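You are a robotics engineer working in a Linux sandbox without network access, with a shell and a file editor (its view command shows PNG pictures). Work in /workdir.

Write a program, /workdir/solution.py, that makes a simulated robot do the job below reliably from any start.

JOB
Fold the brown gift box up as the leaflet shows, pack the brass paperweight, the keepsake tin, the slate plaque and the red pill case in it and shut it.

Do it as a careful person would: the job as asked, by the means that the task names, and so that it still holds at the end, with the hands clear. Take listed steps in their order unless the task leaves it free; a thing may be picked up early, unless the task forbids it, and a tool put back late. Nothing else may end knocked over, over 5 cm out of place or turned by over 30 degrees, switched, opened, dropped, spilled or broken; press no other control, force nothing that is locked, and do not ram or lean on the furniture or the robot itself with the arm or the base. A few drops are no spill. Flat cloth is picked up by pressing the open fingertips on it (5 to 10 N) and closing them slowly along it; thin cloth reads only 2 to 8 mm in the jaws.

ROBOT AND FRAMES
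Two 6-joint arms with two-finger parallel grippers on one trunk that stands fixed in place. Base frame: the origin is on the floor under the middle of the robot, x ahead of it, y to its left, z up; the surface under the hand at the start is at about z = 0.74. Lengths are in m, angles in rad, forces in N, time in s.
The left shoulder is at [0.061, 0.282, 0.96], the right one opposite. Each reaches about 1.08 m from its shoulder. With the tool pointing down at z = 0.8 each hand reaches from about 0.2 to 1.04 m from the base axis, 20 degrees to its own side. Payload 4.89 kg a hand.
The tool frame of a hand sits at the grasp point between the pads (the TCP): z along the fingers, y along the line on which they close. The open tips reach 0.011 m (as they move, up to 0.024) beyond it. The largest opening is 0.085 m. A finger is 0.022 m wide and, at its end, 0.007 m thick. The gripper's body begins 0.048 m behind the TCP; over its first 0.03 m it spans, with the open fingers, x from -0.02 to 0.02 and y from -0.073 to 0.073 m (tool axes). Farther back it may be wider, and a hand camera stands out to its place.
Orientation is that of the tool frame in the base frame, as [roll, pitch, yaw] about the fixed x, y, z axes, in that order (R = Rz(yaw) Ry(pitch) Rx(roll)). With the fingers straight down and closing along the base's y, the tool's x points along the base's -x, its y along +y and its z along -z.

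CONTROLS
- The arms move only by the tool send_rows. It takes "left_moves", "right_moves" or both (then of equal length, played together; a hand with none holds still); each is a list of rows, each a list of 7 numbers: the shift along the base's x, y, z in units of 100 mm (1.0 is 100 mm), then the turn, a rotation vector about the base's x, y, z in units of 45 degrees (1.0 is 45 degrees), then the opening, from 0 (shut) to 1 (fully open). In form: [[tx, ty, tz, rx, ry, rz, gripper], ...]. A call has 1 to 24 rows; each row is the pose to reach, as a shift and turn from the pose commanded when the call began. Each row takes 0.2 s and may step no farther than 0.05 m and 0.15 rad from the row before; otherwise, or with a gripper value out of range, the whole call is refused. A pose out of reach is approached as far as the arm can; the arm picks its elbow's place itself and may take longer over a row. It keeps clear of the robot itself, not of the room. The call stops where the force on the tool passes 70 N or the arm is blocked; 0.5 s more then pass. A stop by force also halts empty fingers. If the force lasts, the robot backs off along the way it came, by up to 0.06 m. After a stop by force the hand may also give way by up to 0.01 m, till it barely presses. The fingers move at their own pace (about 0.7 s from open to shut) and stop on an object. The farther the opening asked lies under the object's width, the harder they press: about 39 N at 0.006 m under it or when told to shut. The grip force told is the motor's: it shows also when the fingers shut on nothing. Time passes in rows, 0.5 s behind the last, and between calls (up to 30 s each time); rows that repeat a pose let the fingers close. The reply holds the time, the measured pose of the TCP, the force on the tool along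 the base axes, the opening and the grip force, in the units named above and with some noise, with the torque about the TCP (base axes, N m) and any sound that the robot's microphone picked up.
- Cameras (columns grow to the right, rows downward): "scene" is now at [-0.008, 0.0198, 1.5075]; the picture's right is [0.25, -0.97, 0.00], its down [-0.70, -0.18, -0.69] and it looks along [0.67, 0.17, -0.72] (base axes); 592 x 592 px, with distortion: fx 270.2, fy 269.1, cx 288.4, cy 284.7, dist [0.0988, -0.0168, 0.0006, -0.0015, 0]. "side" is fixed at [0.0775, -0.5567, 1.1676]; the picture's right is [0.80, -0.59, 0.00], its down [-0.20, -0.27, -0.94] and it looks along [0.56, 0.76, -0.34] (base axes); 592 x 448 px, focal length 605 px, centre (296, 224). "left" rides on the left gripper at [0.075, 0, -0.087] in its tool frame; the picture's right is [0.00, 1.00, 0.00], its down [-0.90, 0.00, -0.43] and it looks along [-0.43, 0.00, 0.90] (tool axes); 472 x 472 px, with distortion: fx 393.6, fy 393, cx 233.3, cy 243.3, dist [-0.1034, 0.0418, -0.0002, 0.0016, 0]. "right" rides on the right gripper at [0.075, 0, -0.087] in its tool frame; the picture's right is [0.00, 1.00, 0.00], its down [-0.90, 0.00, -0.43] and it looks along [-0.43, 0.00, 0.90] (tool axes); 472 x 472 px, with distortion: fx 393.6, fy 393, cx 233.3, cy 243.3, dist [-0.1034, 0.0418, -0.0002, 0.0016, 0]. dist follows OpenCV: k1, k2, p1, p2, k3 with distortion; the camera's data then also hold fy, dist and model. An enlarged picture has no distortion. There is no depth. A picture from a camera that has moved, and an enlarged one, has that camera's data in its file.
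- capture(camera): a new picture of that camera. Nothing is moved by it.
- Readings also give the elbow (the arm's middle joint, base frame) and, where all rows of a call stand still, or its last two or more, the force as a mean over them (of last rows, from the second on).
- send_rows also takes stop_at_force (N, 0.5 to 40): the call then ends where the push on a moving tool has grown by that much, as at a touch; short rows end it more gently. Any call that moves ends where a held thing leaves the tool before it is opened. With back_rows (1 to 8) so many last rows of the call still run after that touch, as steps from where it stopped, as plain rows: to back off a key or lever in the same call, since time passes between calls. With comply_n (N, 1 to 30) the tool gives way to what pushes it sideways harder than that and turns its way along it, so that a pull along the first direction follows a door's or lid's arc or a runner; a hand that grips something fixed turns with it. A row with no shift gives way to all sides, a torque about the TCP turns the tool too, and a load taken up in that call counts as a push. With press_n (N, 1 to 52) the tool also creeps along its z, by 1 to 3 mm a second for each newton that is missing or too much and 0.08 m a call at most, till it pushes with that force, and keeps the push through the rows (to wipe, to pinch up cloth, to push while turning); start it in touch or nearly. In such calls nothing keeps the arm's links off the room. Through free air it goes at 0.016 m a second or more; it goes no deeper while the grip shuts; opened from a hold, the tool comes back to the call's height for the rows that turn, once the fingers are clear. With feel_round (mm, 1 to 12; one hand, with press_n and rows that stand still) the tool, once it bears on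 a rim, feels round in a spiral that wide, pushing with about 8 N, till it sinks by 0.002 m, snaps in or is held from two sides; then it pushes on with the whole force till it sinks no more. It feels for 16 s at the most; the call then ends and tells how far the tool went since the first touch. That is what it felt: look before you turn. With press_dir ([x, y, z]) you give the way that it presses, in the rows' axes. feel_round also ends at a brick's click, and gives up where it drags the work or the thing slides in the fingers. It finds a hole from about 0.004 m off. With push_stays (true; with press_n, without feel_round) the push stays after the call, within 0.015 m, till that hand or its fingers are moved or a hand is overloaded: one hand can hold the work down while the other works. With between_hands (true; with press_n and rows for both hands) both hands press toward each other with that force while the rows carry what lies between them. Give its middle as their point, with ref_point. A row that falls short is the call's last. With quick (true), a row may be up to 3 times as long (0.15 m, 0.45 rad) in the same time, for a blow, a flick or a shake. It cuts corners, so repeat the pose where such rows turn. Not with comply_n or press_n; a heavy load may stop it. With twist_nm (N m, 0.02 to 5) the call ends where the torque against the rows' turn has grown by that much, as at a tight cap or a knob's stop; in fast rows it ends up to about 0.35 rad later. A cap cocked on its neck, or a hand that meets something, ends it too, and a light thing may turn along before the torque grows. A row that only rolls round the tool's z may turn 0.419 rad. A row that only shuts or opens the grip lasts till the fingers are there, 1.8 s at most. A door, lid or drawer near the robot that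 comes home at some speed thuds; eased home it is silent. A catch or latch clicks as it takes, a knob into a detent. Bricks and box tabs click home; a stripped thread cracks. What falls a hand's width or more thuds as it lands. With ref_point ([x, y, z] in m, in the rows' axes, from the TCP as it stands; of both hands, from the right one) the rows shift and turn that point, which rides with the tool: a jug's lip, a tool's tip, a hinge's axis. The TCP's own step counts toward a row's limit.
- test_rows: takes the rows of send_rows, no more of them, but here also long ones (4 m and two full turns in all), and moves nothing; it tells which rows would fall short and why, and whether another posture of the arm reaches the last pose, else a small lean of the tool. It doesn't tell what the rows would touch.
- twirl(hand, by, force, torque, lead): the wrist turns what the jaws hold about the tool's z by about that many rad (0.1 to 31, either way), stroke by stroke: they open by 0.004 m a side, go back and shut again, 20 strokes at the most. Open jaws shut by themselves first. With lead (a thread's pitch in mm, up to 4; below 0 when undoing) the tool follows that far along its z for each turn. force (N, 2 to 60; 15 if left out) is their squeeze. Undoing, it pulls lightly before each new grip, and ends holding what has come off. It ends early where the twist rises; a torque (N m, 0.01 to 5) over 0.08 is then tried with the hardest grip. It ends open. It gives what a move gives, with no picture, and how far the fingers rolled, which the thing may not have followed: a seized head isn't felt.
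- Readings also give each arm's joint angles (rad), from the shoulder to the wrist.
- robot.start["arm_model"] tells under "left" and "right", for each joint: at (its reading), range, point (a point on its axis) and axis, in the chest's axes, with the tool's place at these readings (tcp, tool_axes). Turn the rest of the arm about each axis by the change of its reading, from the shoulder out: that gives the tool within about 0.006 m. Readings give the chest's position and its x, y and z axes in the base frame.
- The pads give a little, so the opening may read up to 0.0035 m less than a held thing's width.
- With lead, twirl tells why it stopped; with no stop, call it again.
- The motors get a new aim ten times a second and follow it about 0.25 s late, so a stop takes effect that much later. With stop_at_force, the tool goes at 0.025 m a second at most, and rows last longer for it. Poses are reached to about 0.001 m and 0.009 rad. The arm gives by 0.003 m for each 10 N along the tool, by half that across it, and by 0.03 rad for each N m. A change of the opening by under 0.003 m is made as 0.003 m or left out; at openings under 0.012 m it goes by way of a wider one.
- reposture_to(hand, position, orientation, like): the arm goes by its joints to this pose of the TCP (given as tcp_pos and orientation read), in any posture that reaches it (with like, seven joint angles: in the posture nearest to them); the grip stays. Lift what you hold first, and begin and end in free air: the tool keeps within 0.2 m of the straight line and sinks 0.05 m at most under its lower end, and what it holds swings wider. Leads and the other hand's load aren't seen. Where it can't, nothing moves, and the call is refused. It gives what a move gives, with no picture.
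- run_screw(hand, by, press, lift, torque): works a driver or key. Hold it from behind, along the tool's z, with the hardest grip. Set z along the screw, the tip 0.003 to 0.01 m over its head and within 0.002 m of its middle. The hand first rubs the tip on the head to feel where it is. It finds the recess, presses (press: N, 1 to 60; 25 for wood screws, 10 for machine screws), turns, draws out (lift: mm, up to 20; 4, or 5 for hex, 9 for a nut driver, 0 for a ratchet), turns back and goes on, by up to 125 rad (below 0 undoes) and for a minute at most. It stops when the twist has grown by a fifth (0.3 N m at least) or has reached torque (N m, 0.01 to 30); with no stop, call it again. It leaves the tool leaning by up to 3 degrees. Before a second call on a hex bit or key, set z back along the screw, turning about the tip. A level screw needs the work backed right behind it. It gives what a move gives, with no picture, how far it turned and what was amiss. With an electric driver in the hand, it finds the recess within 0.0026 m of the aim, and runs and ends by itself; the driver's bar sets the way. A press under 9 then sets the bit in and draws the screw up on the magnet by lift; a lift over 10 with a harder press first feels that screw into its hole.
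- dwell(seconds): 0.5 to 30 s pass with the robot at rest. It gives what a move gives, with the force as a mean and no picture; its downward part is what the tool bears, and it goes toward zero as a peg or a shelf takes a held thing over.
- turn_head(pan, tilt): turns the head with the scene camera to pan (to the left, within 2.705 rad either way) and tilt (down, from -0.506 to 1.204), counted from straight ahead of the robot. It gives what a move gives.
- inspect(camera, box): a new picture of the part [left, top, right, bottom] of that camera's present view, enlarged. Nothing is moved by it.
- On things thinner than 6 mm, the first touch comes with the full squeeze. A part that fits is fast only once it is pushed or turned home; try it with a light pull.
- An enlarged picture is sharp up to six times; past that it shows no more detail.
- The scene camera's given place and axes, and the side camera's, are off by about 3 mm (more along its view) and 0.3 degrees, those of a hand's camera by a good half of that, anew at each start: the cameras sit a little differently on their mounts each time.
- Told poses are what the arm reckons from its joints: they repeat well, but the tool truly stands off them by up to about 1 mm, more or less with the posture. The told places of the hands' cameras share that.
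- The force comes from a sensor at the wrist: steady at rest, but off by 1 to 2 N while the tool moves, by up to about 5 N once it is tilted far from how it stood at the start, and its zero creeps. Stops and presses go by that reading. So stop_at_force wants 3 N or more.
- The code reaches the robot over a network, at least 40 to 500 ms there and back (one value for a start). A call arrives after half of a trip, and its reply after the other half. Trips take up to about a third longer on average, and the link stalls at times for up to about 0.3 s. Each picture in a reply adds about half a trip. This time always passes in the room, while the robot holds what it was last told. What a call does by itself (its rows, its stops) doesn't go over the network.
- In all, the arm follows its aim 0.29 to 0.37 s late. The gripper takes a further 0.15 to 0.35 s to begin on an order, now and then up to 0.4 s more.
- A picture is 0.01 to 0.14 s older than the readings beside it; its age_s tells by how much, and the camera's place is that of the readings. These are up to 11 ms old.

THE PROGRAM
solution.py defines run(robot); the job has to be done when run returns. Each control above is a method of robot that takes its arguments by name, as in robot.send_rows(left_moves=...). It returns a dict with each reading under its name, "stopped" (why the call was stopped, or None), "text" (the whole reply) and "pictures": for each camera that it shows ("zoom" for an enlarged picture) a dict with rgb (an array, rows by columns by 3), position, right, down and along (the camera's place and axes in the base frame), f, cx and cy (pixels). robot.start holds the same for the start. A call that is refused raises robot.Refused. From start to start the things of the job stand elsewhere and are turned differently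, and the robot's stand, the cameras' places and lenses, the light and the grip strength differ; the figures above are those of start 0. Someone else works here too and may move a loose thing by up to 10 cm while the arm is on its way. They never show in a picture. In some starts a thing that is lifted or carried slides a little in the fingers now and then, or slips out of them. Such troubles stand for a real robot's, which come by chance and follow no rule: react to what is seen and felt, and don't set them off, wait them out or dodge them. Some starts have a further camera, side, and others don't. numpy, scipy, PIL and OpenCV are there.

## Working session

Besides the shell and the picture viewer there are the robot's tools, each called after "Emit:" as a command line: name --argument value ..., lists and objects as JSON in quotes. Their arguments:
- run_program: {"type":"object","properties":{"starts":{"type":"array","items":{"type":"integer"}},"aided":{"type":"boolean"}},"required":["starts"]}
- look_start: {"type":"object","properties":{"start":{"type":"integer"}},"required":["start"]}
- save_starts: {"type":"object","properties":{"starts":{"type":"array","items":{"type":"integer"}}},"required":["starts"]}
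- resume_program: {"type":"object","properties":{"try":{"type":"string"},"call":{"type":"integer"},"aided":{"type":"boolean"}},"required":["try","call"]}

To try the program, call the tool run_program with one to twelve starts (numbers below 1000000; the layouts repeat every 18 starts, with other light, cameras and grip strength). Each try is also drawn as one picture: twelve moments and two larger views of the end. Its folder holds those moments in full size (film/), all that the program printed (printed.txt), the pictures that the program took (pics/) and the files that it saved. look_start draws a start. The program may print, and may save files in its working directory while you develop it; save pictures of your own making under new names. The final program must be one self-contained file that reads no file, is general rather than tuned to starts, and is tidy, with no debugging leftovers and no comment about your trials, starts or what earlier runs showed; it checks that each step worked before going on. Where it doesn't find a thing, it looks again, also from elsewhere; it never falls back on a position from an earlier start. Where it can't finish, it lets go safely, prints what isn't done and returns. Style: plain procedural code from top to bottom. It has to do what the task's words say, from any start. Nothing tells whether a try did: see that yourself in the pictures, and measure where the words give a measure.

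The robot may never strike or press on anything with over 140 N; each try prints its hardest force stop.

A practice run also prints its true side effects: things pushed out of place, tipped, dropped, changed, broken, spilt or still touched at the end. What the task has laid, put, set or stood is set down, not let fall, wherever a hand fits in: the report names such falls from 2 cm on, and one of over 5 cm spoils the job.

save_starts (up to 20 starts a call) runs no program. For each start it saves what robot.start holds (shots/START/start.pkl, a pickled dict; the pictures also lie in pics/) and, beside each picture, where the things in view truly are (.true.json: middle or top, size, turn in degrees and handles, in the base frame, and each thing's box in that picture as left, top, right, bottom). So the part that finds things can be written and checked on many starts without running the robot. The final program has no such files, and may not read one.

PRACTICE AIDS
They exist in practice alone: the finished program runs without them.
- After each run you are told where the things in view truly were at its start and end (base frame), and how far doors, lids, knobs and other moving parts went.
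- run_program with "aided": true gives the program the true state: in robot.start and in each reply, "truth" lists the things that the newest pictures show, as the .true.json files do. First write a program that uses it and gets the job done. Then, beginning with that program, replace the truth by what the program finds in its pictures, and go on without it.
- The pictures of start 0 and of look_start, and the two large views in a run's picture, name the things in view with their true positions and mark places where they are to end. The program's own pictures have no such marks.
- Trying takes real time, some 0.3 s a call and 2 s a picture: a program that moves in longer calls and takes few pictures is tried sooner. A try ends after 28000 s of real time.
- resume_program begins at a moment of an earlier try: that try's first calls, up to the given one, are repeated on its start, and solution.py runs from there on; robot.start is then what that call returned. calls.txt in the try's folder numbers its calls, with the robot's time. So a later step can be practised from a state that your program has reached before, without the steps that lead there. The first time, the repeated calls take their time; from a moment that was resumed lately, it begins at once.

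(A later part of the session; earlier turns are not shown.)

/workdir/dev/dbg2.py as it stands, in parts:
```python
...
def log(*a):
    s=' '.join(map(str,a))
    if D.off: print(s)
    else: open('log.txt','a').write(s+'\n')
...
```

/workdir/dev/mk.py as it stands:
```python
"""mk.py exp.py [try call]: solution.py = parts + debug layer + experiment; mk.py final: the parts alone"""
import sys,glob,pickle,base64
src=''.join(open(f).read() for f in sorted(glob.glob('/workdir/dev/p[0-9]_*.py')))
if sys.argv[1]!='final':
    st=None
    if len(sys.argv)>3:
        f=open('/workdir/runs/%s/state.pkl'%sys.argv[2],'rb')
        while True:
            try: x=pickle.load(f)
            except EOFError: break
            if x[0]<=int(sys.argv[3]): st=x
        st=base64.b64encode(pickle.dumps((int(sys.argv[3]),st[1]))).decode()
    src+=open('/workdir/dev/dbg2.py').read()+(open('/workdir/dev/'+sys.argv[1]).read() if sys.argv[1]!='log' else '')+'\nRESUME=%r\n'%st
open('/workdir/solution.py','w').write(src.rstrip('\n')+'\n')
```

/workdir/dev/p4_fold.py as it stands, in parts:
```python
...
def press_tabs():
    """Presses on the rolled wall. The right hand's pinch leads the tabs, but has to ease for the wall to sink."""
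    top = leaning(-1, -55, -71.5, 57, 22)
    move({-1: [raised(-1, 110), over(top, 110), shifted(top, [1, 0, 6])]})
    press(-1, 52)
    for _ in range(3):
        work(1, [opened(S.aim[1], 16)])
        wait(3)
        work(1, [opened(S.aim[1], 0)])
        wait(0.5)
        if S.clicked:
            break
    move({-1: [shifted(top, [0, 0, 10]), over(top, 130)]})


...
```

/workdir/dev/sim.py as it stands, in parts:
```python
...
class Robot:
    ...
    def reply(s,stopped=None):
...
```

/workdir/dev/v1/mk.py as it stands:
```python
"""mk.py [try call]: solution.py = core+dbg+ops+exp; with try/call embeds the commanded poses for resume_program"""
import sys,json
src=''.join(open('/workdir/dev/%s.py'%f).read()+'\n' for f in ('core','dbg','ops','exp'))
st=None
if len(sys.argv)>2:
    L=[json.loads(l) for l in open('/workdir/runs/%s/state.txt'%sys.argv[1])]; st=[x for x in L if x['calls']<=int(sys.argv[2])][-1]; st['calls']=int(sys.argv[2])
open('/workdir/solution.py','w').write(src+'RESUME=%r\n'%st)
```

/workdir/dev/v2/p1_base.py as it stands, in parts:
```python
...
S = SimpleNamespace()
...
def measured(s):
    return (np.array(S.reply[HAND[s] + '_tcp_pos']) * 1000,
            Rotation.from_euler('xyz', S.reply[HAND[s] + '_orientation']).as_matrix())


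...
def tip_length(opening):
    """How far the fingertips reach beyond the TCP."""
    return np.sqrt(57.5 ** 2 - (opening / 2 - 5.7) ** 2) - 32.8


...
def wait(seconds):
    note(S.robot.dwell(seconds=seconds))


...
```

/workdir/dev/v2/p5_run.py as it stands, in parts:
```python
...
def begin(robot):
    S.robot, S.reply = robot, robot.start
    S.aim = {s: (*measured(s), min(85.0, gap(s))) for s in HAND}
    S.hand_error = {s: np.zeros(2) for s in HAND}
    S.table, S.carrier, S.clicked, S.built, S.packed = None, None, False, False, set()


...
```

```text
truly, parts that move: brown gift box right front ear turns from 90 (shut) to 0 (open) degrees: -0 at the start, -27.9 to 142.8 on the way, 89.6 at the end; brown gift box wall top turns from 90 (shut) to 0 (open) degrees: -0 at the start, -0.3 to 93.3 on the way, 91.6 at the end; brown gift box front wall turns from 90 (shut) to 0 (open) degrees: -0 at the start, -0 to 90.6 on the way, 89.4 at the end; brown gift box right side turns from 90 (shut) to 0 (open) degrees: -0 at the start, -0 to 146.7 on the way, 89.5 at the end; brown gift box inner wall turns from 90 (shut) to 0 (open) degrees: -0 at the start, -0 to 130.6 on the way, 87.6 at the end; brown gift box right back ear turns from 90 (shut) to 0 (open) degrees: 0 at the start, -27.9 to 146.1 on the way, 89.9 at the end; brown gift box right lid wing turns from 90 (shut) to 0 (open) degrees: 0 at the start, 0 to 96.4 on the way, 87.9 at the end; brown gift box left lid wing turns from 90 (shut) to 0 (open) degrees: 0 at the start, 0 to 95.4 on the way, 87.9 at the end
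The box is folded, packed and shut.

start 39: the program ran to its end; ended at 717 s after 335 calls; force stops 0; side effects: none; picture: runs/045_start39/film.png
truly, at the start (base frame, m): brown gift box middle [0.671, 0.17, 0.741], turned 116.0 degrees; brass paperweight middle [0.793, -0.126, 0.748], turned 146.0 degrees; brown gift box inside top [0.67, 0.169, 0.743], turned 116.0 degrees; keepsake tin middle [0.837, -0.003, 0.749], turned 65.0 degrees; slate plaque middle [0.697, -0.046, 0.748], turned 5.0 degrees; red pill case middle [0.668, -0.135, 0.748], turned 134.0 degrees; brown gift box right back ear middle [0.53, 0.226, 0.741], turned to 0.0 degrees (shut 90.0, open 0.0); brown gift box back wall middle [0.579, 0.125, 0.741], turned to -0.0 degrees (shut 90.0, open 0.0); brown gift box right side middle [0.622, 0.27, 0.741], turned to -0.0 degrees (shut 90.0, open 0.0); brown gift box right lid wing middle [0.445, 0.172, 0.741], turned to 0.0 degrees (shut 90.0, open 0.0); brown gift box lid middle [0.492, 0.082, 0.741], turned to 0.0 degrees (shut 90.0, open 0.0); blue column middle [0.598, -0.36, 0.767], turned -90.0 degrees; brown gift box left back ear middle [0.629, 0.024, 0.741], turned to 0.0 degrees (shut 90.0, open 0.0); brown gift box left side middle [0.72, 0.069, 0.741], turned to -0.0 degrees (shut 90.0, open 0.0); brown gift box right front ear middle [0.714, 0.315, 0.741], turned to -0.0 degrees (shut 90.0, open 0.0); brown gift box left lid wing middle [0.534, -0.01, 0.741], turned to 0.0 degrees (shut 90.0, open 0.0)
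truly, at the end (base frame, m): brown gift box middle [0.466, 0.056, 0.741], turned -92.0 degrees; brass paperweight middle [0.497, 0.055, 0.751], turned 115.0 degrees; brown gift box inside top [0.468, 0.055, 0.743], turned -92.0 degrees; keepsake tin middle [0.44, 0.057, 0.752], turned -16.0 degrees; slate plaque middle [0.468, 0.107, 0.751], turned -1.0 degrees; red pill case middle [0.467, 0.007, 0.751], turned 179.0 degrees; gold star middle [0.488, -0.38, 0.77], turned -90.0 degrees; blue column middle [0.598, -0.36, 0.767], turned -90.0 degrees; brown gift box right side middle [0.463, -0.031, 0.767], turned to 89.6 degrees (shut 90.0, open 0.0); brown gift box right lid wing middle [0.466, -0.027, 0.77], turned to 87.9 degrees (shut 90.0, open 0.0); brown gift box left side middle [0.468, 0.142, 0.767], turned to 89.9 degrees (shut 90.0, open 0.0); brown gift box left lid wing middle [0.47, 0.138, 0.77], turned to 88.0 degrees (shut 90.0, open 0.0); silver collar middle [0.563, -0.42, 0.746], turned -90.0 degrees; brown gift box right back ear middle [0.537, -0.005, 0.767], turned to 90.0 degrees (shut 90.0, open 0.0); brown gift box right front ear middle [0.391, 0.0, 0.767], turned to 89.6 degrees (shut 90.0, open 0.0); brown gift box left back ear middle [0.541, 0.111, 0.767], turned to 90.0 degrees (shut 90.0, open 0.0)
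truly, parts that move: brown gift box right back ear turns from 90 (shut) to 0 (open) degrees: 0 at the start, -27.9 to 144.9 on the way, 90 at the end; brown gift box back wall turns from 90 (shut) to 0 (open) degrees: -0 at the start, -0.4 to 90.5 on the way, 90.5 at the end; brown gift box right side turns from 90 (shut) to 0 (open) degrees: -0 at the start, -0 to 146.3 on the way, 89.6 at the end; brown gift box right lid wing turns from 90 (shut) to 0 (open) degrees: 0 at the start, 0 to 96.3 on the way, 87.9 at the end; brown gift box lid turns from 90 (shut) to 0 (open) degrees: 0 at the start, 0 to 91.7 on the way, 91.7 at the end; brown gift box left back ear turns from 90 (shut) to 0 (open) degrees: 0 at the start, -27.9 to 144.6 on the way, 90 at the end; brown gift box left side turns from 90 (shut) to 0 (open) degrees: -0 at the start, -0 to 146.3 on the way, 89.9 at the end; brown gift box right front ear turns from 90 (shut) to 0 (open) degrees: -0 at the start, -27.9 to 144.9 on the way, 89.6 at the end
The box is folded, packed and shut.

start 40: the program ran to its end; ended at 628 s after 321 calls; force stops 0; side effects: none; picture: runs/045_start40/film.png
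truly, at the start (base frame, m): brown gift box middle [0.645, 0.179, 0.741], turned 1.0 degrees; brass paperweight middle [0.843, -0.082, 0.748], turned 97.0 degrees; brown gift box inside top [0.645, 0.181, 0.743], turned 1.0 degrees; keepsake tin middle [0.502, 0.002, 0.749], turned -24.0 degrees; slate plaque middle [0.726, -0.11, 0.748], turned -36.0 degrees; red pill case middle [0.7, -0.221, 0.748], turned 68.0 degrees; brown gift box back wall middle [0.643, 0.281, 0.741], turned to -0.0 degrees (shut 90.0, open 0.0); brown gift box left back ear middle [0.531, 0.279, 0.741], turned to 0.0 degrees (shut 90.0, open 0.0); brown gift box lid middle [0.642, 0.378, 0.741], turned to 0.0 degrees (shut 90.0, open 0.0); blue column middle [0.598, -0.46, 0.767], turned -90.0 degrees; brown gift box left lid wing middle [0.54, 0.38, 0.741], turned to 0.0 degrees (shut 90.0, open 0.0); brown gift box right back ear middle [0.755, 0.283, 0.741], turned to 0.0 degrees (shut 90.0, open 0.0); brown gift box left side middle [0.533, 0.177, 0.741], turned to -0.0 degrees (shut 90.0, open 0.0); brown gift box right lid wing middle [0.743, 0.383, 0.741], turned to 0.0 degrees (shut 90.0, open 0.0); brown gift box right side middle [0.757, 0.181, 0.741], turned to -0.0 degrees (shut 90.0, open 0.0); brown gift box lid flap middle [0.64, 0.471, 0.741], turned to 0.0 degrees (shut 90.0, open 0.0)
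truly, at the end (base frame, m): brown gift box middle [0.463, 0.056, 0.741], turned -92.0 degrees; brass paperweight middle [0.493, 0.057, 0.751], turned -5.0 degrees; brown gift box inside top [0.465, 0.056, 0.743], turned -92.0 degrees; keepsake tin middle [0.436, 0.058, 0.752], turned -105.0 degrees; slate plaque middle [0.466, 0.106, 0.751], turned -2.0 degrees; red pill case middle [0.461, 0.008, 0.751], turned -2.0 degrees; brown gift box right side middle [0.461, -0.031, 0.767], turned to 89.5 degrees (shut 90.0, open 0.0); brown gift box right lid wing middle [0.464, -0.027, 0.77], turned to 87.9 degrees (shut 90.0, open 0.0); brown gift box left side middle [0.466, 0.143, 0.767], turned to 89.5 degrees (shut 90.0, open 0.0); brown gift box left lid wing middle [0.469, 0.139, 0.77], turned to 87.9 degrees (shut 90.0, open 0.0); brown gift box right back ear middle [0.535, -0.004, 0.767], turned to 89.6 degrees (shut 90.0, open 0.0); brown gift box right front ear middle [0.388, 0.001, 0.767], turned to 89.6 degrees (shut 90.0, open 0.0); gold star middle [0.488, -0.48, 0.77], turned -90.0 degrees; blue column middle [0.598, -0.46, 0.767], turned -90.0 degrees; brown gift box left back ear middle [0.539, 0.112, 0.767], turned to 89.6 degrees (shut 90.0, open 0.0); brown gift box left front ear middle [0.392, 0.116, 0.767], turned to 89.6 degrees (shut 90.0, open 0.0)
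truly, parts that move: brown gift box back wall turns from 90 (shut) to 0 (open) degrees: -0 at the start, -0.1 to 89.9 on the way, 89.9 at the end; brown gift box left back ear turns from 90 (shut) to 0 (open) degrees: 0 at the start, -27.9 to 143.9 on the way, 89.6 at the end; brown gift box lid turns from 90 (shut) to 0 (open) degrees: 0 at the start, 0 to 92.6 on the way, 92.6 at the end; brown gift box left lid wing turns from 90 (shut) to 0 (open) degrees: 0 at the start, 0 to 93.9 on the way, 87.9 at the end; brown gift box right back ear turns from 90 (shut) to 0 (open) degrees: 0 at the start, -27.4 to 144.8 on the way, 89.6 at the end; brown gift box left side turns from 90 (shut) to 0 (open) degrees: -0 at the start, -0 to 146.6 on the way, 89.5 at the end; brown gift box right lid wing turns from 90 (shut) to 0 (open) degrees: 0 at the start, 0 to 98.2 on the way, 87.9 at the end; brown gift box right side turns from 90 (shut) to 0 (open) degrees: -0 at the start, -0 to 146.1 on the way, 89.5 at the end
The box is folded, packed and shut.

start 47: the program ran to its end; ended at 597 s after 306 calls; force stops 0; side effects: none; picture: runs/045_start47/film.png
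truly, at the start (base frame, m): brown gift box middle [0.597, 0.229, 0.741], turned 0.0 degrees; brass paperweight middle [0.488, -0.027, 0.748], turned 24.0 degrees; brown gift box inside top [0.597, 0.231, 0.743], turned 0.0 degrees; keepsake tin middle [0.834, -0.032, 0.749], turned 36.0 degrees; slate plaque middle [0.748, 0.023, 0.748], turned 46.0 degrees; red pill case middle [0.743, -0.161, 0.748], turned -147.0 degrees; brown gift box back wall middle [0.597, 0.331, 0.741], turned to -0.0 degrees (shut 90.0, open 0.0); brown gift box right back ear middle [0.709, 0.331, 0.741], turned to 0.0 degrees (shut 90.0, open 0.0); brown gift box right side middle [0.709, 0.229, 0.741], turned to -0.0 degrees (shut 90.0, open 0.0); brown gift box lid middle [0.598, 0.428, 0.741], turned to 0.0 degrees (shut 90.0, open 0.0); brown gift box right lid wing middle [0.699, 0.431, 0.741], turned to 0.0 degrees (shut 90.0, open 0.0); brown gift box left back ear middle [0.485, 0.331, 0.741], turned to 0.0 degrees (shut 90.0, open 0.0); brown gift box left side middle [0.485, 0.23, 0.741], turned to -0.0 degrees (shut 90.0, open 0.0); brown gift box left lid wing middle [0.496, 0.432, 0.741], turned to 0.0 degrees (shut 90.0, open 0.0); blue column middle [0.598, -0.36, 0.767], turned -90.0 degrees; brown gift box front wall middle [0.596, 0.127, 0.741], turned to -0.0 degrees (shut 90.0, open 0.0)
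truly, at the end (base frame, m): brown gift box middle [0.468, 0.056, 0.741], turned -93.0 degrees; brass paperweight middle [0.496, 0.055, 0.751], turned -59.0 degrees; brown gift box inside top [0.469, 0.055, 0.743], turned -93.0 degrees; keepsake tin middle [0.444, 0.057, 0.752], turned -47.0 degrees; slate plaque middle [0.47, 0.105, 0.751], turned -3.0 degrees; red pill case middle [0.466, 0.005, 0.751], turned 177.0 degrees; gold star middle [0.488, -0.38, 0.77], turned -90.0 degrees; blue column middle [0.598, -0.36, 0.767], turned -90.0 degrees; brown gift box right side middle [0.463, -0.031, 0.767], turned to 89.6 degrees (shut 90.0, open 0.0); brown gift box right lid wing middle [0.466, -0.027, 0.77], turned to 87.9 degrees (shut 90.0, open 0.0); brown gift box left side middle [0.472, 0.142, 0.767], turned to 89.9 degrees (shut 90.0, open 0.0); brown gift box left lid wing middle [0.474, 0.138, 0.77], turned to 88.0 degrees (shut 90.0, open 0.0); silver collar middle [0.563, -0.42, 0.746], turned -90.0 degrees; brown gift box right back ear middle [0.538, -0.006, 0.767], turned to 89.6 degrees (shut 90.0, open 0.0); brown gift box right front ear middle [0.391, 0.002, 0.767], turned to 89.6 degrees (shut 90.0, open 0.0); brown gift box left front ear middle [0.397, 0.116, 0.767], turned to 89.6 degrees (shut 90.0, open 0.0)
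truly, parts that move: brown gift box back wall turns from 90 (shut) to 0 (open) degrees: -0 at the start, -0.9 to 90 on the way, 90 at the end; brown gift box right back ear turns from 90 (shut) to 0 (open) degrees: 0 at the start, -26.8 to 145 on the way, 89.6 at the end; brown gift box right side turns from 90 (shut) to 0 (open) degrees: -0 at the start, -0 to 145.8 on the way, 89.6 at the end; brown gift box lid turns from 90 (shut) to 0 (open) degrees: 0 at the start, 0 to 92.6 on the way, 92.6 at the end; brown gift box right lid wing turns from 90 (shut) to 0 (open) degrees: 0 at the start, 0 to 94.4 on the way, 87.9 at the end; brown gift box left back ear turns from 90 (shut) to 0 (open) degrees: 0 at the start, -25.5 to 143.8 on the way, 90 at the end; brown gift box left side turns from 90 (shut) to 0 (open) degrees: -0 at the start, -0 to 145.4 on the way, 89.9 at the end; brown gift box left lid wing turns from 90 (shut) to 0 (open) degrees: 0 at the start, 0 to 96.5 on the way, 88 at the end
The box is folded, packed and shut.

start 56: the program ran to its end; ended at 605 s after 265 calls; force stops 0; side effects: none; picture: runs/045_start56/film.png
truly, at the start (base frame, m): brown gift box middle [0.534, 0.082, 0.741], turned -95.0 degrees; brass paperweight middle [0.603, -0.203, 0.748], turned 76.0 degrees; brown gift box inside top [0.536, 0.082, 0.743], turned -95.0 degrees; keepsake tin middle [0.497, -0.188, 0.749], turned -98.0 degrees; slate plaque middle [0.695, -0.197, 0.748], turned -159.0 degrees; red pill case middle [0.77, -0.308, 0.748], turned -66.0 degrees; blue column middle [0.598, -0.51, 0.767], turned -90.0 degrees; brown gift box left back ear middle [0.644, 0.186, 0.741], turned to 0.0 degrees (shut 90.0, open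 0.0); brown gift box left side middle [0.543, 0.194, 0.741], turned to -0.0 degrees (shut 90.0, open 0.0); wide foot ring middle [0.648, -0.565, 0.747], turned -90.0 degrees; brown gift box left lid wing middle [0.744, 0.167, 0.741], turned to 0.0 degrees (shut 90.0, open 0.0); silver collar middle [0.563, -0.57, 0.746], turned -90.0 degrees; brown gift box back wall middle [0.636, 0.074, 0.741], turned to -0.0 degrees (shut 90.0, open 0.0); gold star middle [0.488, -0.53, 0.77], turned -90.0 degrees; brown gift box left front ear middle [0.441, 0.202, 0.741], turned to -0.0 degrees (shut 90.0, open 0.0); brown gift box lid middle [0.733, 0.066, 0.741], turned to 0.0 degrees (shut 90.0, open 0.0)
truly, at the end (base frame, m): brown gift box middle [0.463, 0.059, 0.741], turned -92.0 degrees; brass paperweight middle [0.492, 0.059, 0.751], turned 4.0 degrees; brown gift box inside top [0.465, 0.059, 0.743], turned -92.0 degrees; keepsake tin middle [0.437, 0.062, 0.752], turned 179.0 degrees; slate plaque middle [0.463, 0.112, 0.751], turned 178.0 degrees; red pill case middle [0.46, 0.013, 0.751], turned -3.0 degrees; brown gift box right side middle [0.46, -0.027, 0.767], turned to 89.5 degrees (shut 90.0, open 0.0); brown gift box right lid wing middle [0.462, -0.023, 0.77], turned to 87.9 degrees (shut 90.0, open 0.0); brown gift box left side middle [0.467, 0.146, 0.767], turned to 89.5 degrees (shut 90.0, open 0.0); brown gift box left lid wing middle [0.469, 0.142, 0.77], turned to 87.9 degrees (shut 90.0, open 0.0); brown gift box right back ear middle [0.534, -0.002, 0.767], turned to 90.0 degrees (shut 90.0, open 0.0); brown gift box right front ear middle [0.388, 0.005, 0.767], turned to 89.6 degrees (shut 90.0, open 0.0); brown gift box left back ear middle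 [0.539, 0.114, 0.767], turned to 90.0 degrees (shut 90.0, open 0.0); brown gift box left front ear middle [0.393, 0.12, 0.767], turned to 89.6 degrees (shut 90.0, open 0.0); wheel guard middle [0.568, 0.635, 0.773], turned 0.0 degrees; brown gift box lid middle [0.468, 0.059, 0.789], turned to 92.0 degrees (shut 90.0, open 0.0)
truly, parts that move: brown gift box left back ear turns from 90 (shut) to 0 (open) degrees: 0 at the start, -27.9 to 145.7 on the way, 90 at the end; brown gift box left side turns from 90 (shut) to 0 (open) degrees: -0 at the start, -0 to 146.4 on the way, 89.5 at the end; brown gift box left lid wing turns from 90 (shut) to 0 (open) degrees: 0 at the start, 0 to 93.2 on the way, 87.9 at the end; brown gift box back wall turns from 90 (shut) to 0 (open) degrees: -0 at the start, -0.9 to 90.5 on the way, 90.5 at the end; brown gift box left front ear turns from 90 (shut) to 0 (open) degrees: -0 at the start, -27.9 to 142.9 on the way, 89.6 at the end; brown gift box lid turns from 90 (shut) to 0 (open) degrees: 0 at the start, 0 to 92 on the way, 92 at the end; brown gift box right back ear turns from 90 (shut) to 0 (open) degrees: 0 at the start, -27.6 to 146.6 on the way, 90 at the end; brown gift box right side turns from 90 (shut) to 0 (open) degrees: -0 at the start, -0 to 146.1 on the way, 89.5 at the end
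The box is folded, packed and shut.
```

```bash
cd /workdir; mkdir -p dev/v3; cp dev/p[0-9]_*.py dev/v3/; python3 dev/sum.py 045; for d in runs/045_*; do echo $d; python3 - <<EOF
import re
A={}
for l in open('$d/log.txt'):
    if l.startswith('#'):
        for m in re.finditer(r' ([A-Za-z]+)=(-?\d+)',l): A[m[1]]=m[2]
print(A)
EOF
grep -A40 '== shut' $d/log.txt | grep -E 'fit|FAIL|==' | cut -c1-150; done
```

```text
045_start21 max33 #100 nudge_up:11 | e#124(4.5,-1.7) || The box is folded, packed and shut.
045_start27 max33 #89 nudge_up:4 |  || The box is folded, packed and shut.
045_start31 max33 #234 nudge_up:9 |  || The box is folded, packed and shut.
045_start34 max34 #102 nudge_up:13 | e#252(4.3,-1.2) || The box is folded, packed and shut.
045_start35 max35 #76 nudge_up:13 | e#217(4.3,2.3) | pack slip@#266carry:4 || The box is folded, packed and shut.
045_start37 max34 #216 nudge_up:9 | e#101(-0.1,-3.8) | e#225(4.5,2.) | e#227(0.2,-3.4) || The box is folded, packed and shut.
045_start39 max34 #176 lock_front:8 | e#248(4.1,2.8) | pack slip@#264carry:4 || The box is folded, packed and shut.
045_start40 max33 #125 fold_ears:5 | e#245(3.6,2.) || The box is folded, packed and shut.
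045_start47 max35 #72 nudge_up:13 |  || The box is folded, packed and shut.
045_start56 max33 #28 nudge_up:11 | e#65(2.6,-6.1) | e#191(-0.5,-3.9) | e#196(-0.9,-3.3) | e#199(-1.,-3.3) | e#206(-1.1,-3.5) | e#217(-1.1,-3.5) | e#228(-1.1,-3.5) | e#239(-1.1,-3.5) | e#246(-0.9,-3.5) || The box is folded, packed and shut.
runs/045_start21
{'RS': '90', 'rf': '89', 'rb': '90', 'LS': '89', 'lf': '89', 'lb': '90', 'T': '94', 'I': '87', 'F': '90', 'B': '90', 'lw': '88', 'rw': '88', 'FL': '93', 'L': '92'}
== shut  #313
  fit#328 462.2,55.2,-91.8 moved [-2.  -7.  -1.4] a=0.67 err [ 1.9 -1.5] 1.0 L=81(91.9) B=98(90.5)
runs/045_start27
{'RS': '89', 'rf': '91', 'rb': '90', 'LS': '89', 'lf': '91', 'lb': '90', 'T': '80', 'I': '99', 'F': '90', 'L': '94', 'B': '88', 'lw': '87', 'rw': '87', 'FL': '89'}
== shut  #304
  fit#319 468.0,58.5,-92.4 moved [ 0.  -3.  -2.1] a=0.83 err [-0.9  1. ] 0.2 L=92(93.9) B=88(88.3)
runs/045_start31
{'RS': '88', 'rf': '90', 'rb': '90', 'LS': '88', 'lf': '90', 'lb': '90', 'T': '94', 'I': '86', 'F': '89', 'B': '90', 'lw': '88', 'rw': '88', 'FL': '90', 'L': '92'}
== shut  #310
  fit#325 463.8,55.0,-93.0 moved [-1.8 -5.  -2.6] a=0.81 err [ 0.2 -1.9] 0.0 L=90(91.9) B=90(90.5)
runs/045_start34
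{'RS': '88', 'rf': '89', 'rb': '90', 'LS': '90', 'lf': '89', 'lb': '90', 'T': '80', 'I': '100', 'F': '90', 'B': '90', 'lw': '88', 'rw': '87', 'FL': '91', 'L': '93'}
== shut  #310
  fit#325 462.8,50.0,-92.9 moved [-3.5 -9.5 -2.3] a=0.73 err [ 4.5 -2.3] -0.2 L=84(93.0) B=96(89.5)
runs/045_start35
{'RS': '89', 'rf': '89', 'rb': '90', 'LS': '89', 'lf': '89', 'lb': '90', 'T': '93', 'I': '85', 'F': '90', 'B': '90', 'lw': '88', 'rw': '88', 'FL': '94', 'L': '92'}
== shut  #285
  fit#300 463.5,57.5,-92.3 moved [-1.  -5.5 -1.9] a=0.86 err [ 0.9 -0.9] 0.1 L=92(92.3) B=88(89.8)
runs/045_start37
{'RS': '88', 'rf': '90', 'rb': '90', 'LS': '89', 'lf': '90', 'lb': '90', 'T': '93', 'I': '88', 'F': '89', 'B': '90', 'lw': '88', 'rw': '88', 'FL': '90', 'L': '92'}
== shut  #282
  fit#297 463.8,47.8,-93.0 moved [  1.2 -13.2  -2.4] a=0.70 err [7.3 0.5] 0.0 L=87(92.2) B=93(90.3)
runs/045_start39
{'RS': '90', 'rf': '91', 'rb': '90', 'LS': '89', 'lf': '91', 'lb': '90', 'T': '95', 'I': '86', 'F': '90', 'B': '90', 'lw': '88', 'rw': '88', 'FL': '90', 'L': '92'}
== shut  #316
  fit#331 470.0,52.5,-92.0 moved [ 4.8 -8.  -1.8] a=0.91 err [3.  4.4] -0.1 L=91(91.7) B=95(90.5)
runs/045_start40
{'RS': '89', 'rf': '90', 'rb': '90', 'LS': '88', 'lf': '90', 'lb': '90', 'T': '87', 'I': '95', 'F': '90', 'B': '90', 'lw': '87', 'rw': '87', 'FL': '92', 'L': '92'}
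== shut  #302
  fit#317 463.8,50.5,-92.0 moved [ 0.  -9.5 -1.5] a=0.77 err [5.6 0.6] -0.5 L=88(92.6) B=91(89.9)
runs/045_start47
{'RS': '90', 'rf': '89', 'rb': '90', 'LS': '89', 'lf': '89', 'lb': '90', 'T': '95', 'I': '86', 'F': '90', 'B': '90', 'lw': '88', 'rw': '88', 'FL': '90', 'L': '92'}
== shut  #287
  fit#302 467.0,53.8,-92.7 moved [-0.5 -6.8 -2.4] a=0.83 err [ 1.9 -0.5] 0.1 L=91(92.6) B=90(90.0)
runs/045_start56
{'RS': '89', 'rf': '90', 'rb': '90', 'LS': '89', 'lf': '90', 'lb': '90', 'T': '89', 'I': '91', 'F': '91', 'B': '90', 'lw': '89', 'rw': '87', 'FL': '93', 'L': '92'}
== shut  #246
  fit#261 457.8,60.8,-92.1 moved [-4.5 -2.5 -1.3] a=0.82 err [-1.2 -5.7] 0.4 L=93(92.0) B=86(90.5)
```

```bash
cd /workdir; awk '/== lock_front/{p=1} /== crease_back/{p=0} p' runs/045_start27/log.txt | cut -c1-200; echo; awk '/== lock_front/{p=1} /== crease_back/{p=0} p' runs/045_start21/log.txt | cut -c1-200
```

```text
== lock_front  #156
  fit#157 506.7,68.7,-89.5 moved [ 0.   0.  -0.1] a=0.84 err [-0.3  0.9] -0.0
#158 t360 lock_front:3 g0/36 L1,4,29 
#159 t362 lock_front:4 F=84 T=2 I=74 rf=88 lf=88 g0/36 L0,4,30 R-0,-3,2 
#160 t364 lock_front:5 F=90 T=6 I=109 RS=82 g0/36 L1,4,29 R1,-0,4 
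#161 t366 lock_front:7 I=111 g0/31 L0,4,30 R-0,3,3 
#162 t367 lock_front:8 T=9 g0/31 L1,4,30 !!stopped in row 2 (right hand): the held thing left the tool; the commanded pose is now the 
#163 t369 lock_front:8 I=114 rf=91 lf=91 g0/31 L1,4,29 R2,-2,7 
#164 t371 lock_front:7 T=12 I=118 RS=84 LS=84 g0/26 L1,4,29 R1,-1,6 
#165 t372 lock_front:8 T=16 g0/26 L0,4,29 R2,-4,20 
#166 t374 lock_front:7 T=24 I=121 g0/22 L1,3,29 R1,3,10 
#167 t376 lock_front:8 T=37 I=124 RS=87 LS=87 g0/19 L1,4,29 R-1,-2,9 
#168 t378 lock_front:7 T=47 g0/15 L1,3,30 R-0,1,2 
#169 t379 lock_front:8 T=50 g0/14 L0,3,29 R-1,-2,6 
#170 t381 lock_front:9 T=58 I=121 g0/9 L0,3,29 R1,-6,3 
#171 t383 press_tabs:3 @508,69,-89 L3,1,9 
#172 t385 press:2 T=61 I=119 L2,-1,51 R-2,2,1 
#173 t386 press_tabs:6 T=80 I=99 RS=89 LS=89 L2,1,52 heard: click, click 
#174 t390 press_tabs:7 L2,1,51 
#175 t392 press_tabs:8 L2,0,52 
#176 t393 press_tabs:9 L2,-0,52 
#177 t394 press_tabs:12 R1,-1,3 
#178 t396 lock_front:15 @472,60,-90 g0/9 
#179 t398 lock_front:16 @470,60,-90 g0/85 
#180 t401 park:5 
  fit#181 470.5,60.8,-90.1 moved [ 0.5  0.8 -0.1] a=0.89 err [-0.4  0.5] -0.1 F=140(None)

== lock_front  #164
  fit#165 512.7,76.8,-88.7 moved [0.2 0.  0.1] a=0.88 err [0.8 0.7] 0.1
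#166 t374 lock_front:3 T=1 I=71 g0/36 L-0,3,32 
#167 t376 lock_front:4 F=86 I=74 rf=89 lf=89 g0/36 L-1,3,31 R-1,-4,3 
#168 t378 lock_front:5 F=90 T=5 I=105 g0/36 L-1,2,32 R-1,-1,8 
#169 t380 lock_front:7 I=108 RS=81 g0/32 L-1,3,31 R1,0,7 
#170 t381 lock_front:8 T=9 I=110 g0/31 L-1,3,31 R1,-0,14 
#171 t382 lock_front:7 I=113 g0/28 L-1,3,31 R1,4,12 
#172 t383 lock_front:8 T=14 RS=83 g0/26 L-1,4,31 R4,-2,24 
#173 t385 lock_front:7 T=20 I=119 LS=85 g0/24 L-0,3,31 R1,3,16 
#174 t386 lock_front:8 T=29 RS=86 g0/22 L-1,3,31 R1,-2,28 
#175 t388 lock_front:7 T=46 I=122 LS=87 g0/15 L-1,3,32 R-2,1,9 
#176 t390 lock_front:8 T=49 g0/14 L-0,3,31 R0,0,7 
#177 t392 lock_front:9 T=58 RS=88 g0/9 L-1,3,31 R-1,-3,3 
#178 t394 press_tabs:3 I=120 R-1,-2,4 
#179 t396 press:2 T=60 L-1,1,40 R-1,1,3 
#180 t397 press_tabs:6 T=90 I=90 LS=89 L1,5,50 heard: click, click 
#181 t401 press_tabs:7 T=94 I=87 L1,4,50 
#182 t403 press_tabs:8 RS=90 L1,3,49 
#183 t404 press_tabs:9 L1,4,49 
#184 t405 press_tabs:12 
#185 t407 lock_front:15 @470,61,-90 g0/9 
#186 t409 lock_front:16 g0/85 
#187 t412 park:5 
  fit#188 469.5,61.8,-89.9 moved [-0.5  1.8  0.1] a=0.86 err [-0.4 -0.5] 0.1 F=114(None)
```

```bash
cd /workdir; for d in runs/042_* runs/045_*; do echo -n "$(basename $d) "; awk '/== lock_front/{p=1} /== crease_back/{p=0} p' $d/log.txt | grep -E 'fit#|press|lock_front:9' | sed -E 's/^#[0-9]+ t[0-9]+ //; s/press_tabs/p/; s/lock_front/l/; s/ +fit#[0-9]+ .* err/err/; s/heard: //; s/ (RS|LS|rf|lf|rb|lb)=[0-9]+//g; s/ R-?[0-9]+,-?[0-9]+,-?[0-9]+//' | head -7 | tr '\n' '|' | cut -c1-260; echo; done
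```

```text
042_start22 err [-1.3  0. ] -0.3|l:9 T=58 g0/9 L-0,1,31 |p:3 L-0,-1,13 |press:2 T=61 I=119 L-2,-2,52 |p:6 T=90 I=91 L1,2,52 click, click |p:7 L1,2,52 |p:8 L1,2,51 |

042_start23 err [-0.2 -0.3] 0.0|l:9 T=57 g0/9 L0,0,32 |p:3 L1,-2,16 |press:2 T=60 I=119 L-0,-1,52 |p:6 T=86 I=94 L-1,2,51 click, click |p:7 @520,73,-89 L-0,1,51 |p:8 T=88 L-1,2,50 |

042_start24 err [-1.2 -1.5] -0.3|l:9 T=58 g0/9 L1,1,30 |p:3 @511,73,-89 L1,-2,12 |press:2 T=63 I=117 L-0,1,51 |p:6 T=86 I=95 L-0,4,52 click, click |p:7 T=90 I=90 L0,3,51 |p:8 L0,4,51 |

042_start25 err [-1.3 -0.3] -1.1|l:9 T=58 g0/9 L2,4,31 |p:3 I=120 L4,1,14 |press:2 T=74 I=106 L4,3,48 |p:6 T=90 I=90 L4,5,51 click, click |p:7 T=93 I=88 L3,4,51 |p:8 L4,5,50 |

042_start26 err [0.6 0.3] -0.2|l:9 T=58 g0/9 L1,-2,32 |p:3 I=120 L2,-1,13 |press:2 T=60 L3,-1,52 |p:6 T=86 I=94 L3,1,50 click, click |p:7 T=90 I=90 L3,2,50 |p:8 L3,2,50 |

042_start28 err [-1.6  0.8] -0.1|l:9 T=58 g0/9 L0,1,31 |p:3 I=120 L-0,1,15 |press:2 T=61 L-1,1,51 |p:6 T=91 I=89 L2,4,51 click, click |p:7 T=94 I=86 L1,4,51 |p:8 L2,5,50 |

042_start30 err [-0.2 -0.4] -0.4|l:9 T=57 g0/9 L2,1,30 |p:3 L0,-0,17 |press:2 T=60 I=120 L0,-1,52 |p:6 T=92 I=88 L1,3,52 click, click |p:7 T=95 I=85 L1,2,52 |p:8 L1,5,52 |

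042_start32 err [-0.7 -0. ] -0.3|l:9 T=58 g0/9 L2,3,30 |p:3 L2,-0,13 |press:2 T=60 I=119 L1,2,50 |p:6 T=89 I=91 L0,6,50 click, click |p:7 T=91 I=89 L1,5,50 |p:8 L0,5,50 |

042_start36 err [0.1 0.7] -0.3|l:9 T=58 g0/9 L1,1,31 |p:3 |press:2 T=60 I=119 L2,2,40 |p:6 T=95 I=85 @509,68,-89 L1,4,50 click, click |p:7 L1,3,51 |p:8 L1,4,50 |

042_start51 err [-1.4  0.3] -0.3|l:9 T=58 I=121 g0/9 L-1,2,31 |p:3 |press:2 T=60 L-2,2,41 |p:6 T=91 I=90 L1,4,51 click, click |p:7 T=94 I=86 L1,3,51 |p:8 L0,4,50 |

045_start21 err [0.8 0.7] 0.1|l:9 T=58 g0/9 L-1,3,31 |p:3 I=120 |press:2 T=60 L-1,1,40 |p:6 T=90 I=90 L1,5,50 click, click |p:7 T=94 I=87 L1,4,50 |p:8 L1,3,49 |

045_start27 err [-0.3  0.9] -0.0|l:9 T=58 I=121 g0/9 L0,3,29 |p:3 @508,69,-89 L3,1,9 |press:2 T=61 I=119 L2,-1,51 |p:6 T=80 I=99 L2,1,52 click, click |p:7 L2,1,51 |p:8 L2,0,52 |

045_start31 err [0.1 0.8] -0.1|l:9 T=58 g0/9 L-2,2,30 |p:3 L-1,2,12 |press:2 T=60 I=119 L-3,2,50 |p:6 T=91 I=89 L-4,5,50 click, click |p:7 T=94 I=86 L-4,4,50 |p:8 L-4,4,50 |

045_start34 err [-0.7  0.7] -0.3|l:9 T=58 g0/9 L0,3,31 |p:3 L2,-1,13 |press:2 T=60 I=120 L-0,-4,52 |p:6 T=69 I=108 L-0,-15,53 |p:7 @515,73,-89 L-0,-15,56 |p:8 T=72 L-0,-14,55 |

045_start35 err [-0.5  1.3] -0.2|l:9 T=58 I=121 g0/9 L-0,2,31 |p:3 |press:2 L1,2,39 |p:6 T=91 I=89 L2,3,51 click, click |p:7 T=95 I=85 L1,2,51 |p:8 L1,3,50 |

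045_start37 err [-1.3 -1.5] -0.2|l:9 T=58 g0/9 L2,-2,30 |p:3 @514,78,-89 L-0,-2,14 |press:2 T=64 I=115 L-1,-2,52 |p:6 T=91 I=90 L-1,1,53 click, click |p:7 T=93 I=88 L-1,1,53 |p:8 L-0,1,52 |

045_start39 err [-0.4  0.3] 0.1|l:9 T=58 g0/9 L-0,1,31 |p:3 I=120 |press:2 L-1,1,39 |p:6 T=91 I=90 L2,2,52 click, click |p:7 T=95 I=86 L1,2,52 |p:8 L2,2,52 |

045_start40 err [-0.7 -0.1] -0.1|l:9 T=58 g0/9 L-0,1,31 |p:3 L0,-2,16 |press:2 T=60 I=119 L-1,-0,52 |p:6 T=85 I=95 L-1,1,51 click, click |p:7 T=87 L-1,1,51 |p:8 L-0,1,51 |

045_start47 err [-0.6  0.7] -0.4|l:9 T=58 g0/9 L-1,2,30 |p:3 @513,71,-89 |press:2 I=119 L-2,1,39 |p:6 T=92 I=89 L1,3,52 click, click |p:7 T=95 I=86 L0,2,51 |p:8 L0,3,51 |

045_start56 err [ 0.2 -1.7] -0.1|l:9 T=58 g0/9 L0,-0,30 |p:3 I=120 @524,71,-90 L2,-2,11 |press:2 T=61 L0,-1,52 |p:6 T=85 I=96 L0,1,50 click, click |p:7 T=89 I=91 L0,1,50 |p:8 L1,0,51 |
```

```bash
cd /workdir; awk '/== lock_front/{p=1} /== crease_back/{p=0} p' runs/045_start34/log.txt | cut -c1-200 | tail -22; ls runs/045_start27 runs/045_start27/film | head -40; grep -n -m3 'wall top' -r shots/0/pics/*.true.json | cut -c1-300 | head -5
```

```text
#173 t391 lock_front:8 T=18 RS=84 g0/26 L0,3,31 R-0,-4,16 
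#174 t393 lock_front:7 T=23 I=120 LS=85 g0/22 L0,3,31 R1,0,14 
#175 t394 lock_front:8 T=34 I=122 RS=86 g0/19 L0,4,30 R1,-5,22 
#176 t396 lock_front:7 T=47 LS=87 g0/15 L0,3,31 R-1,-2,6 
#177 t398 lock_front:8 T=52 g0/14 L0,3,31 !!stopped in row 2 (right hand): the held thing left the tool; the commanded pose is now the 
#178 t399 lock_front:8 g0/13 L0,3,31 R-2,0,4 
#179 t401 lock_front:9 T=58 g0/9 L0,3,31 R-2,-4,3 
#180 t403 press_tabs:3 L2,-1,13 R1,0,4 
#181 t404 press:2 T=60 I=120 L-0,-4,52 R0,1,3 
#182 t406 press_tabs:6 T=69 I=108 RS=88 L-0,-15,53 
#183 t410 press_tabs:7 @515,73,-89 L-0,-15,56 
#184 t411 press_tabs:8 T=72 L-0,-14,55 R0,4,0 
#185 t412 press_tabs:9 L-0,-14,55 R-0,4,-0 
#186 t414 press_tabs:6 T=78 I=101 L0,-12,53 
#187 t418 press_tabs:7 T=80 L-0,-12,55 heard: click, click 
#188 t419 press_tabs:8 I=100 L-0,-13,55 R-0,5,-0 
#189 t421 press_tabs:9 L-0,-13,55 R-0,5,-0 
#190 t422 press_tabs:12 
#191 t424 lock_front:15 @470,58,-90 g0/9 
#192 t427 lock_front:16 g0/85 
#193 t430 park:5 
  fit#194 469.5,59.2,-90.1 moved [-0.5 -0.8 -0.1] a=0.88 err [-0.9  0.2] -0.1 F=112(None)
runs/045_start27:
calls.txt
film
film.png
fits.txt
log.txt
pics
printed.txt
solution.py
state.pkl

runs/045_start27/film:
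00_0s.png
01_25s.png
02_59s.png
03_85s.png
04_118s.png
05_147s.png
06_216s.png
07_274s.png
08_344s.png
09_427s.png
10_587s.png
11_687s.png
shots/0/pics/000_left.true.json:1:{"time_s": 0.0, "things": [{"name": "brown gift box", "centre": [0.558, 0.298, 0.741], "size": [0.173, 0.153, 0.003], "yaw": 0.0, "tilt": 0, "foot_top_z": [0.74, 0.743], "box": [143, 43, 348, 249]}, {"name": "brass paperweight", "centre": [0.7, 0.043, 0.748], "size"
shots/0/pics/000_right.true.json:1:{"time_s": 0.0, "things": [{"name": "brown gift box", "centre": [0.558, 0.298, 0.741], "size": [0.173, 0.153, 0.003], "yaw": 0.0, "tilt": 0, "foot_top_z": [0.74, 0.743]}, {"name": "brass paperweight", "centre": [0.7, 0.043, 0.748], "size": [0.042, 0.042, 0.017], "y
shots/0/pics/000_scene.true.json:1:{"time_s": 0.0, "things": [{"name": "brown gift box", "centre": [0.558, 0.298, 0.741], "size": [0.173, 0.153, 0.003], "yaw": 0.0, "tilt": 0, "foot_top_z": [0.74, 0.743], "box": [222, 287, 278, 332]}, {"name": "brass paperweight", "centre": [0.7, 0.043, 0.748], "siz
shots/0/pics/000_side.true.json:1:{"time_s": 0.0, "things": [{"name": "brown gift box", "centre": [0.558, 0.298, 0.741], "size": [0.173, 0.153, 0.003], "yaw": 0.0, "tilt": 0, "foot_top_z": [0.74, 0.743], "box": [162, 242, 291, 296]}, {"name": "brass paperweight", "centre": [0.7, 0.043, 0.748], "size
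```

```bash
cd /workdir; cat dev/e21.py; sed -i 's/top = leaning(-1, -55, -71.5, 57, 22)/top = leaning(-1, -55, -74, 57, 22)/' dev/p4_fold.py
cat > dev/e22.py <<'EOF'
def run(robot):
    begin(robot)
    S.clicked=False
    press_tabs()
    wait(1)
    print(open('log.txt').read())
EOF
python3 dev/mk.py e22.py 045_start34 179; sed -n 178,181p runs/045_start34/calls.txt | cut -c1-150
```

```text
def run(robot):
    begin(robot)
    for st in STEPS[15:]: attempt(*st[1:])
    log({k:v['now'] for k,v in D.T.items() if 'now' in v})
178 399.1 s send_rows
179 400.8 s send_rows
180 402.9 s send_rows
181 404.5 s send_rows
```

Emit:
resume_program --try "045_start34" --call 179 --aided true

```text
start 34: the program ran to its end; ended at 424 s after 12 calls; force stops 0; side effects: gift box front is still touched; gift box inner is still touched; picture: runs/046_start34/film.png
truly, at the start (base frame, m): brown gift box middle [0.503, 0.222, 0.741], turned 9.0 degrees; brass paperweight middle [0.704, -0.061, 0.748], turned 73.0 degrees; brown gift box inside top [0.503, 0.224, 0.743], turned 9.0 degrees; keepsake tin middle [0.472, -0.029, 0.749], turned 177.0 degrees; slate plaque middle [0.734, 0.01, 0.748], turned 77.0 degrees; red pill case middle [0.615, -0.031, 0.748], turned -141.0 degrees; brown gift box right lid wing middle [0.57, 0.438, 0.741], turned to 0.0 degrees (shut 90.0, open 0.0); brown gift box right back ear middle [0.597, 0.341, 0.741], turned to 0.0 degrees (shut 90.0, open 0.0); brown gift box lid middle [0.471, 0.419, 0.741], turned to 0.0 degrees (shut 90.0, open 0.0); brown gift box back wall middle [0.487, 0.323, 0.741], turned to -0.0 degrees (shut 90.0, open 0.0); brown gift box right side middle [0.614, 0.24, 0.741], turned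 to -0.0 degrees (shut 90.0, open 0.0); brown gift box lid flap middle [0.456, 0.51, 0.741], turned to 0.0 degrees (shut 90.0, open 0.0); brown gift box left lid wing middle [0.37, 0.405, 0.741], turned to 0.0 degrees (shut 90.0, open 0.0); blue column middle [0.548, -0.36, 0.767], turned -90.0 degrees; brown gift box left back ear middle [0.376, 0.304, 0.741], turned to 0.0 degrees (shut 90.0, open 0.0); brown gift box right front ear middle [0.63, 0.139, 0.741], turned to -0.0 degrees (shut 90.0, open 0.0)
truly, at the end (base frame, m): brown gift box middle [0.515, 0.073, 0.742], turned -89.0 degrees; brass paperweight middle [0.706, -0.142, 0.748], turned 74.0 degrees; brown gift box inside top [0.517, 0.073, 0.743], turned -89.0 degrees; keepsake tin middle [0.42, -0.2, 0.749], turned 178.0 degrees; slate plaque middle [0.555, -0.225, 0.748], turned 78.0 degrees; red pill case middle [0.647, -0.205, 0.748], turned -141.0 degrees; brown gift box inner wall middle [0.445, 0.072, 0.768], turned to 99.8 degrees (shut 90.0, open 0.0); brown gift box front wall middle [0.438, 0.072, 0.767], turned to 90.0 degrees (shut 90.0, open 0.0); brown gift box wall top middle [0.442, 0.072, 0.793], turned to 80.7 degrees (shut 90.0, open 0.0); brown gift box right front ear middle [0.442, 0.014, 0.768], turned to 89.6 degrees (shut 90.0, open 0.0); brown gift box left front ear middle [0.441, 0.129, 0.768], turned to 89.6 degrees (shut 90.0, open 0.0); brown gift box right side middle [0.516, -0.014, 0.767], turned to 88.9 degrees (shut 90.0, open 0.0); brown gift box left side middle [0.514, 0.16, 0.767], turned to 88.9 degrees (shut 90.0, open 0.0); brown gift box right back ear middle [0.591, 0.015, 0.768], turned to 84.8 degrees (shut 90.0, open 0.0); brown gift box left back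 ear middle [0.591, 0.132, 0.768], turned to 84.0 degrees (shut 90.0, open 0.0); brown gift box back wall middle [0.617, 0.074, 0.742], turned to -0.0 degrees (shut 90.0, open 0.0)
truly, parts that move: brown gift box right lid wing turns from 90 (shut) to 0 (open) degrees: 0 at the start, 0 to 0.1 on the way, 0.1 at the end; brown gift box right back ear turns from 90 (shut) to 0 (open) degrees: 0 at the start, -27.9 to 144.8 on the way, 84.8 at the end; brown gift box lid turns from 90 (shut) to 0 (open) degrees: 0 at the start, 0 to 0 on the way, -0 at the end; brown gift box back wall turns from 90 (shut) to 0 (open) degrees: -0 at the start, -0.3 to -0 on the way, -0 at the end; brown gift box right side turns from 90 (shut) to 0 (open) degrees: -0 at the start, -0 to 146.6 on the way, 88.9 at the end; brown gift box lid flap turns from 90 (shut) to 0 (open) degrees: 0 at the start, 0 to 0 on the way, 0 at the end; brown gift box left lid wing turns from 90 (shut) to 0 (open) degrees: 0 at the start, 0 to 0.1 on the way, 0.1 at the end; brown gift box left back ear turns from 90 (shut) to 0 (open) degrees: 0 at the start, -27.4 to 144.1 on the way, 84 at the end
#180 t403 press_tabs:3 F=90 T=59 I=120 RS=88 LS=88 rf=90 lf=90 rb=85 lb=84 @515,73,-89 L0,-1,11 R-0,0,4 
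#181 t404 press:2 L-1,-9,37 R-0,1,3 
#182 t406 press_tabs:6 T=69 I=108 L-1,-13,54 
#183 t410 press_tabs:7 L-1,-12,54 
#184 t411 press_tabs:8 T=72 L-1,-10,56 R0,4,-0 
#185 t412 press_tabs:9 L-1,-10,56 R1,4,-0 
#186 t414 press_tabs:6 T=77 I=102 L-1,-9,53 
#187 t418 press_tabs:7 T=79 I=100 L-1,-10,56 heard: click, click 
#188 t419 press_tabs:8 L-2,-10,56 R1,5,-0 
#189 t420 press_tabs:9 L-1,-10,55 R-0,5,0 
#190 t422 press_tabs:12 
#191 t423 run:4
```

```bash
cd /workdir; sed -i 's/top = leaning(-1, -55, -74, 57, 22)/top = leaning(-1, -55, -68, 57, 22)/' dev/p4_fold.py
cat > dev/e22.py <<'EOF'
def run(robot):
    begin(robot)
    S.clicked=False
    print(S.origin,S.yaw)
    _w=wait
    def w(t):
        _w(t); p,a=measured(-1); print('tip',S.axes.T@(p+a@[11,0,tip_length(0)]-S.origin), 'torque',S.axes.T@S.reply['left_torque']*10)
    globals()['wait']=w
    press_tabs()
    wait(1)
    print(open('log.txt').read())
EOF
python3 dev/mk.py e22.py 045_start34 179
```

```text
(no output)
```

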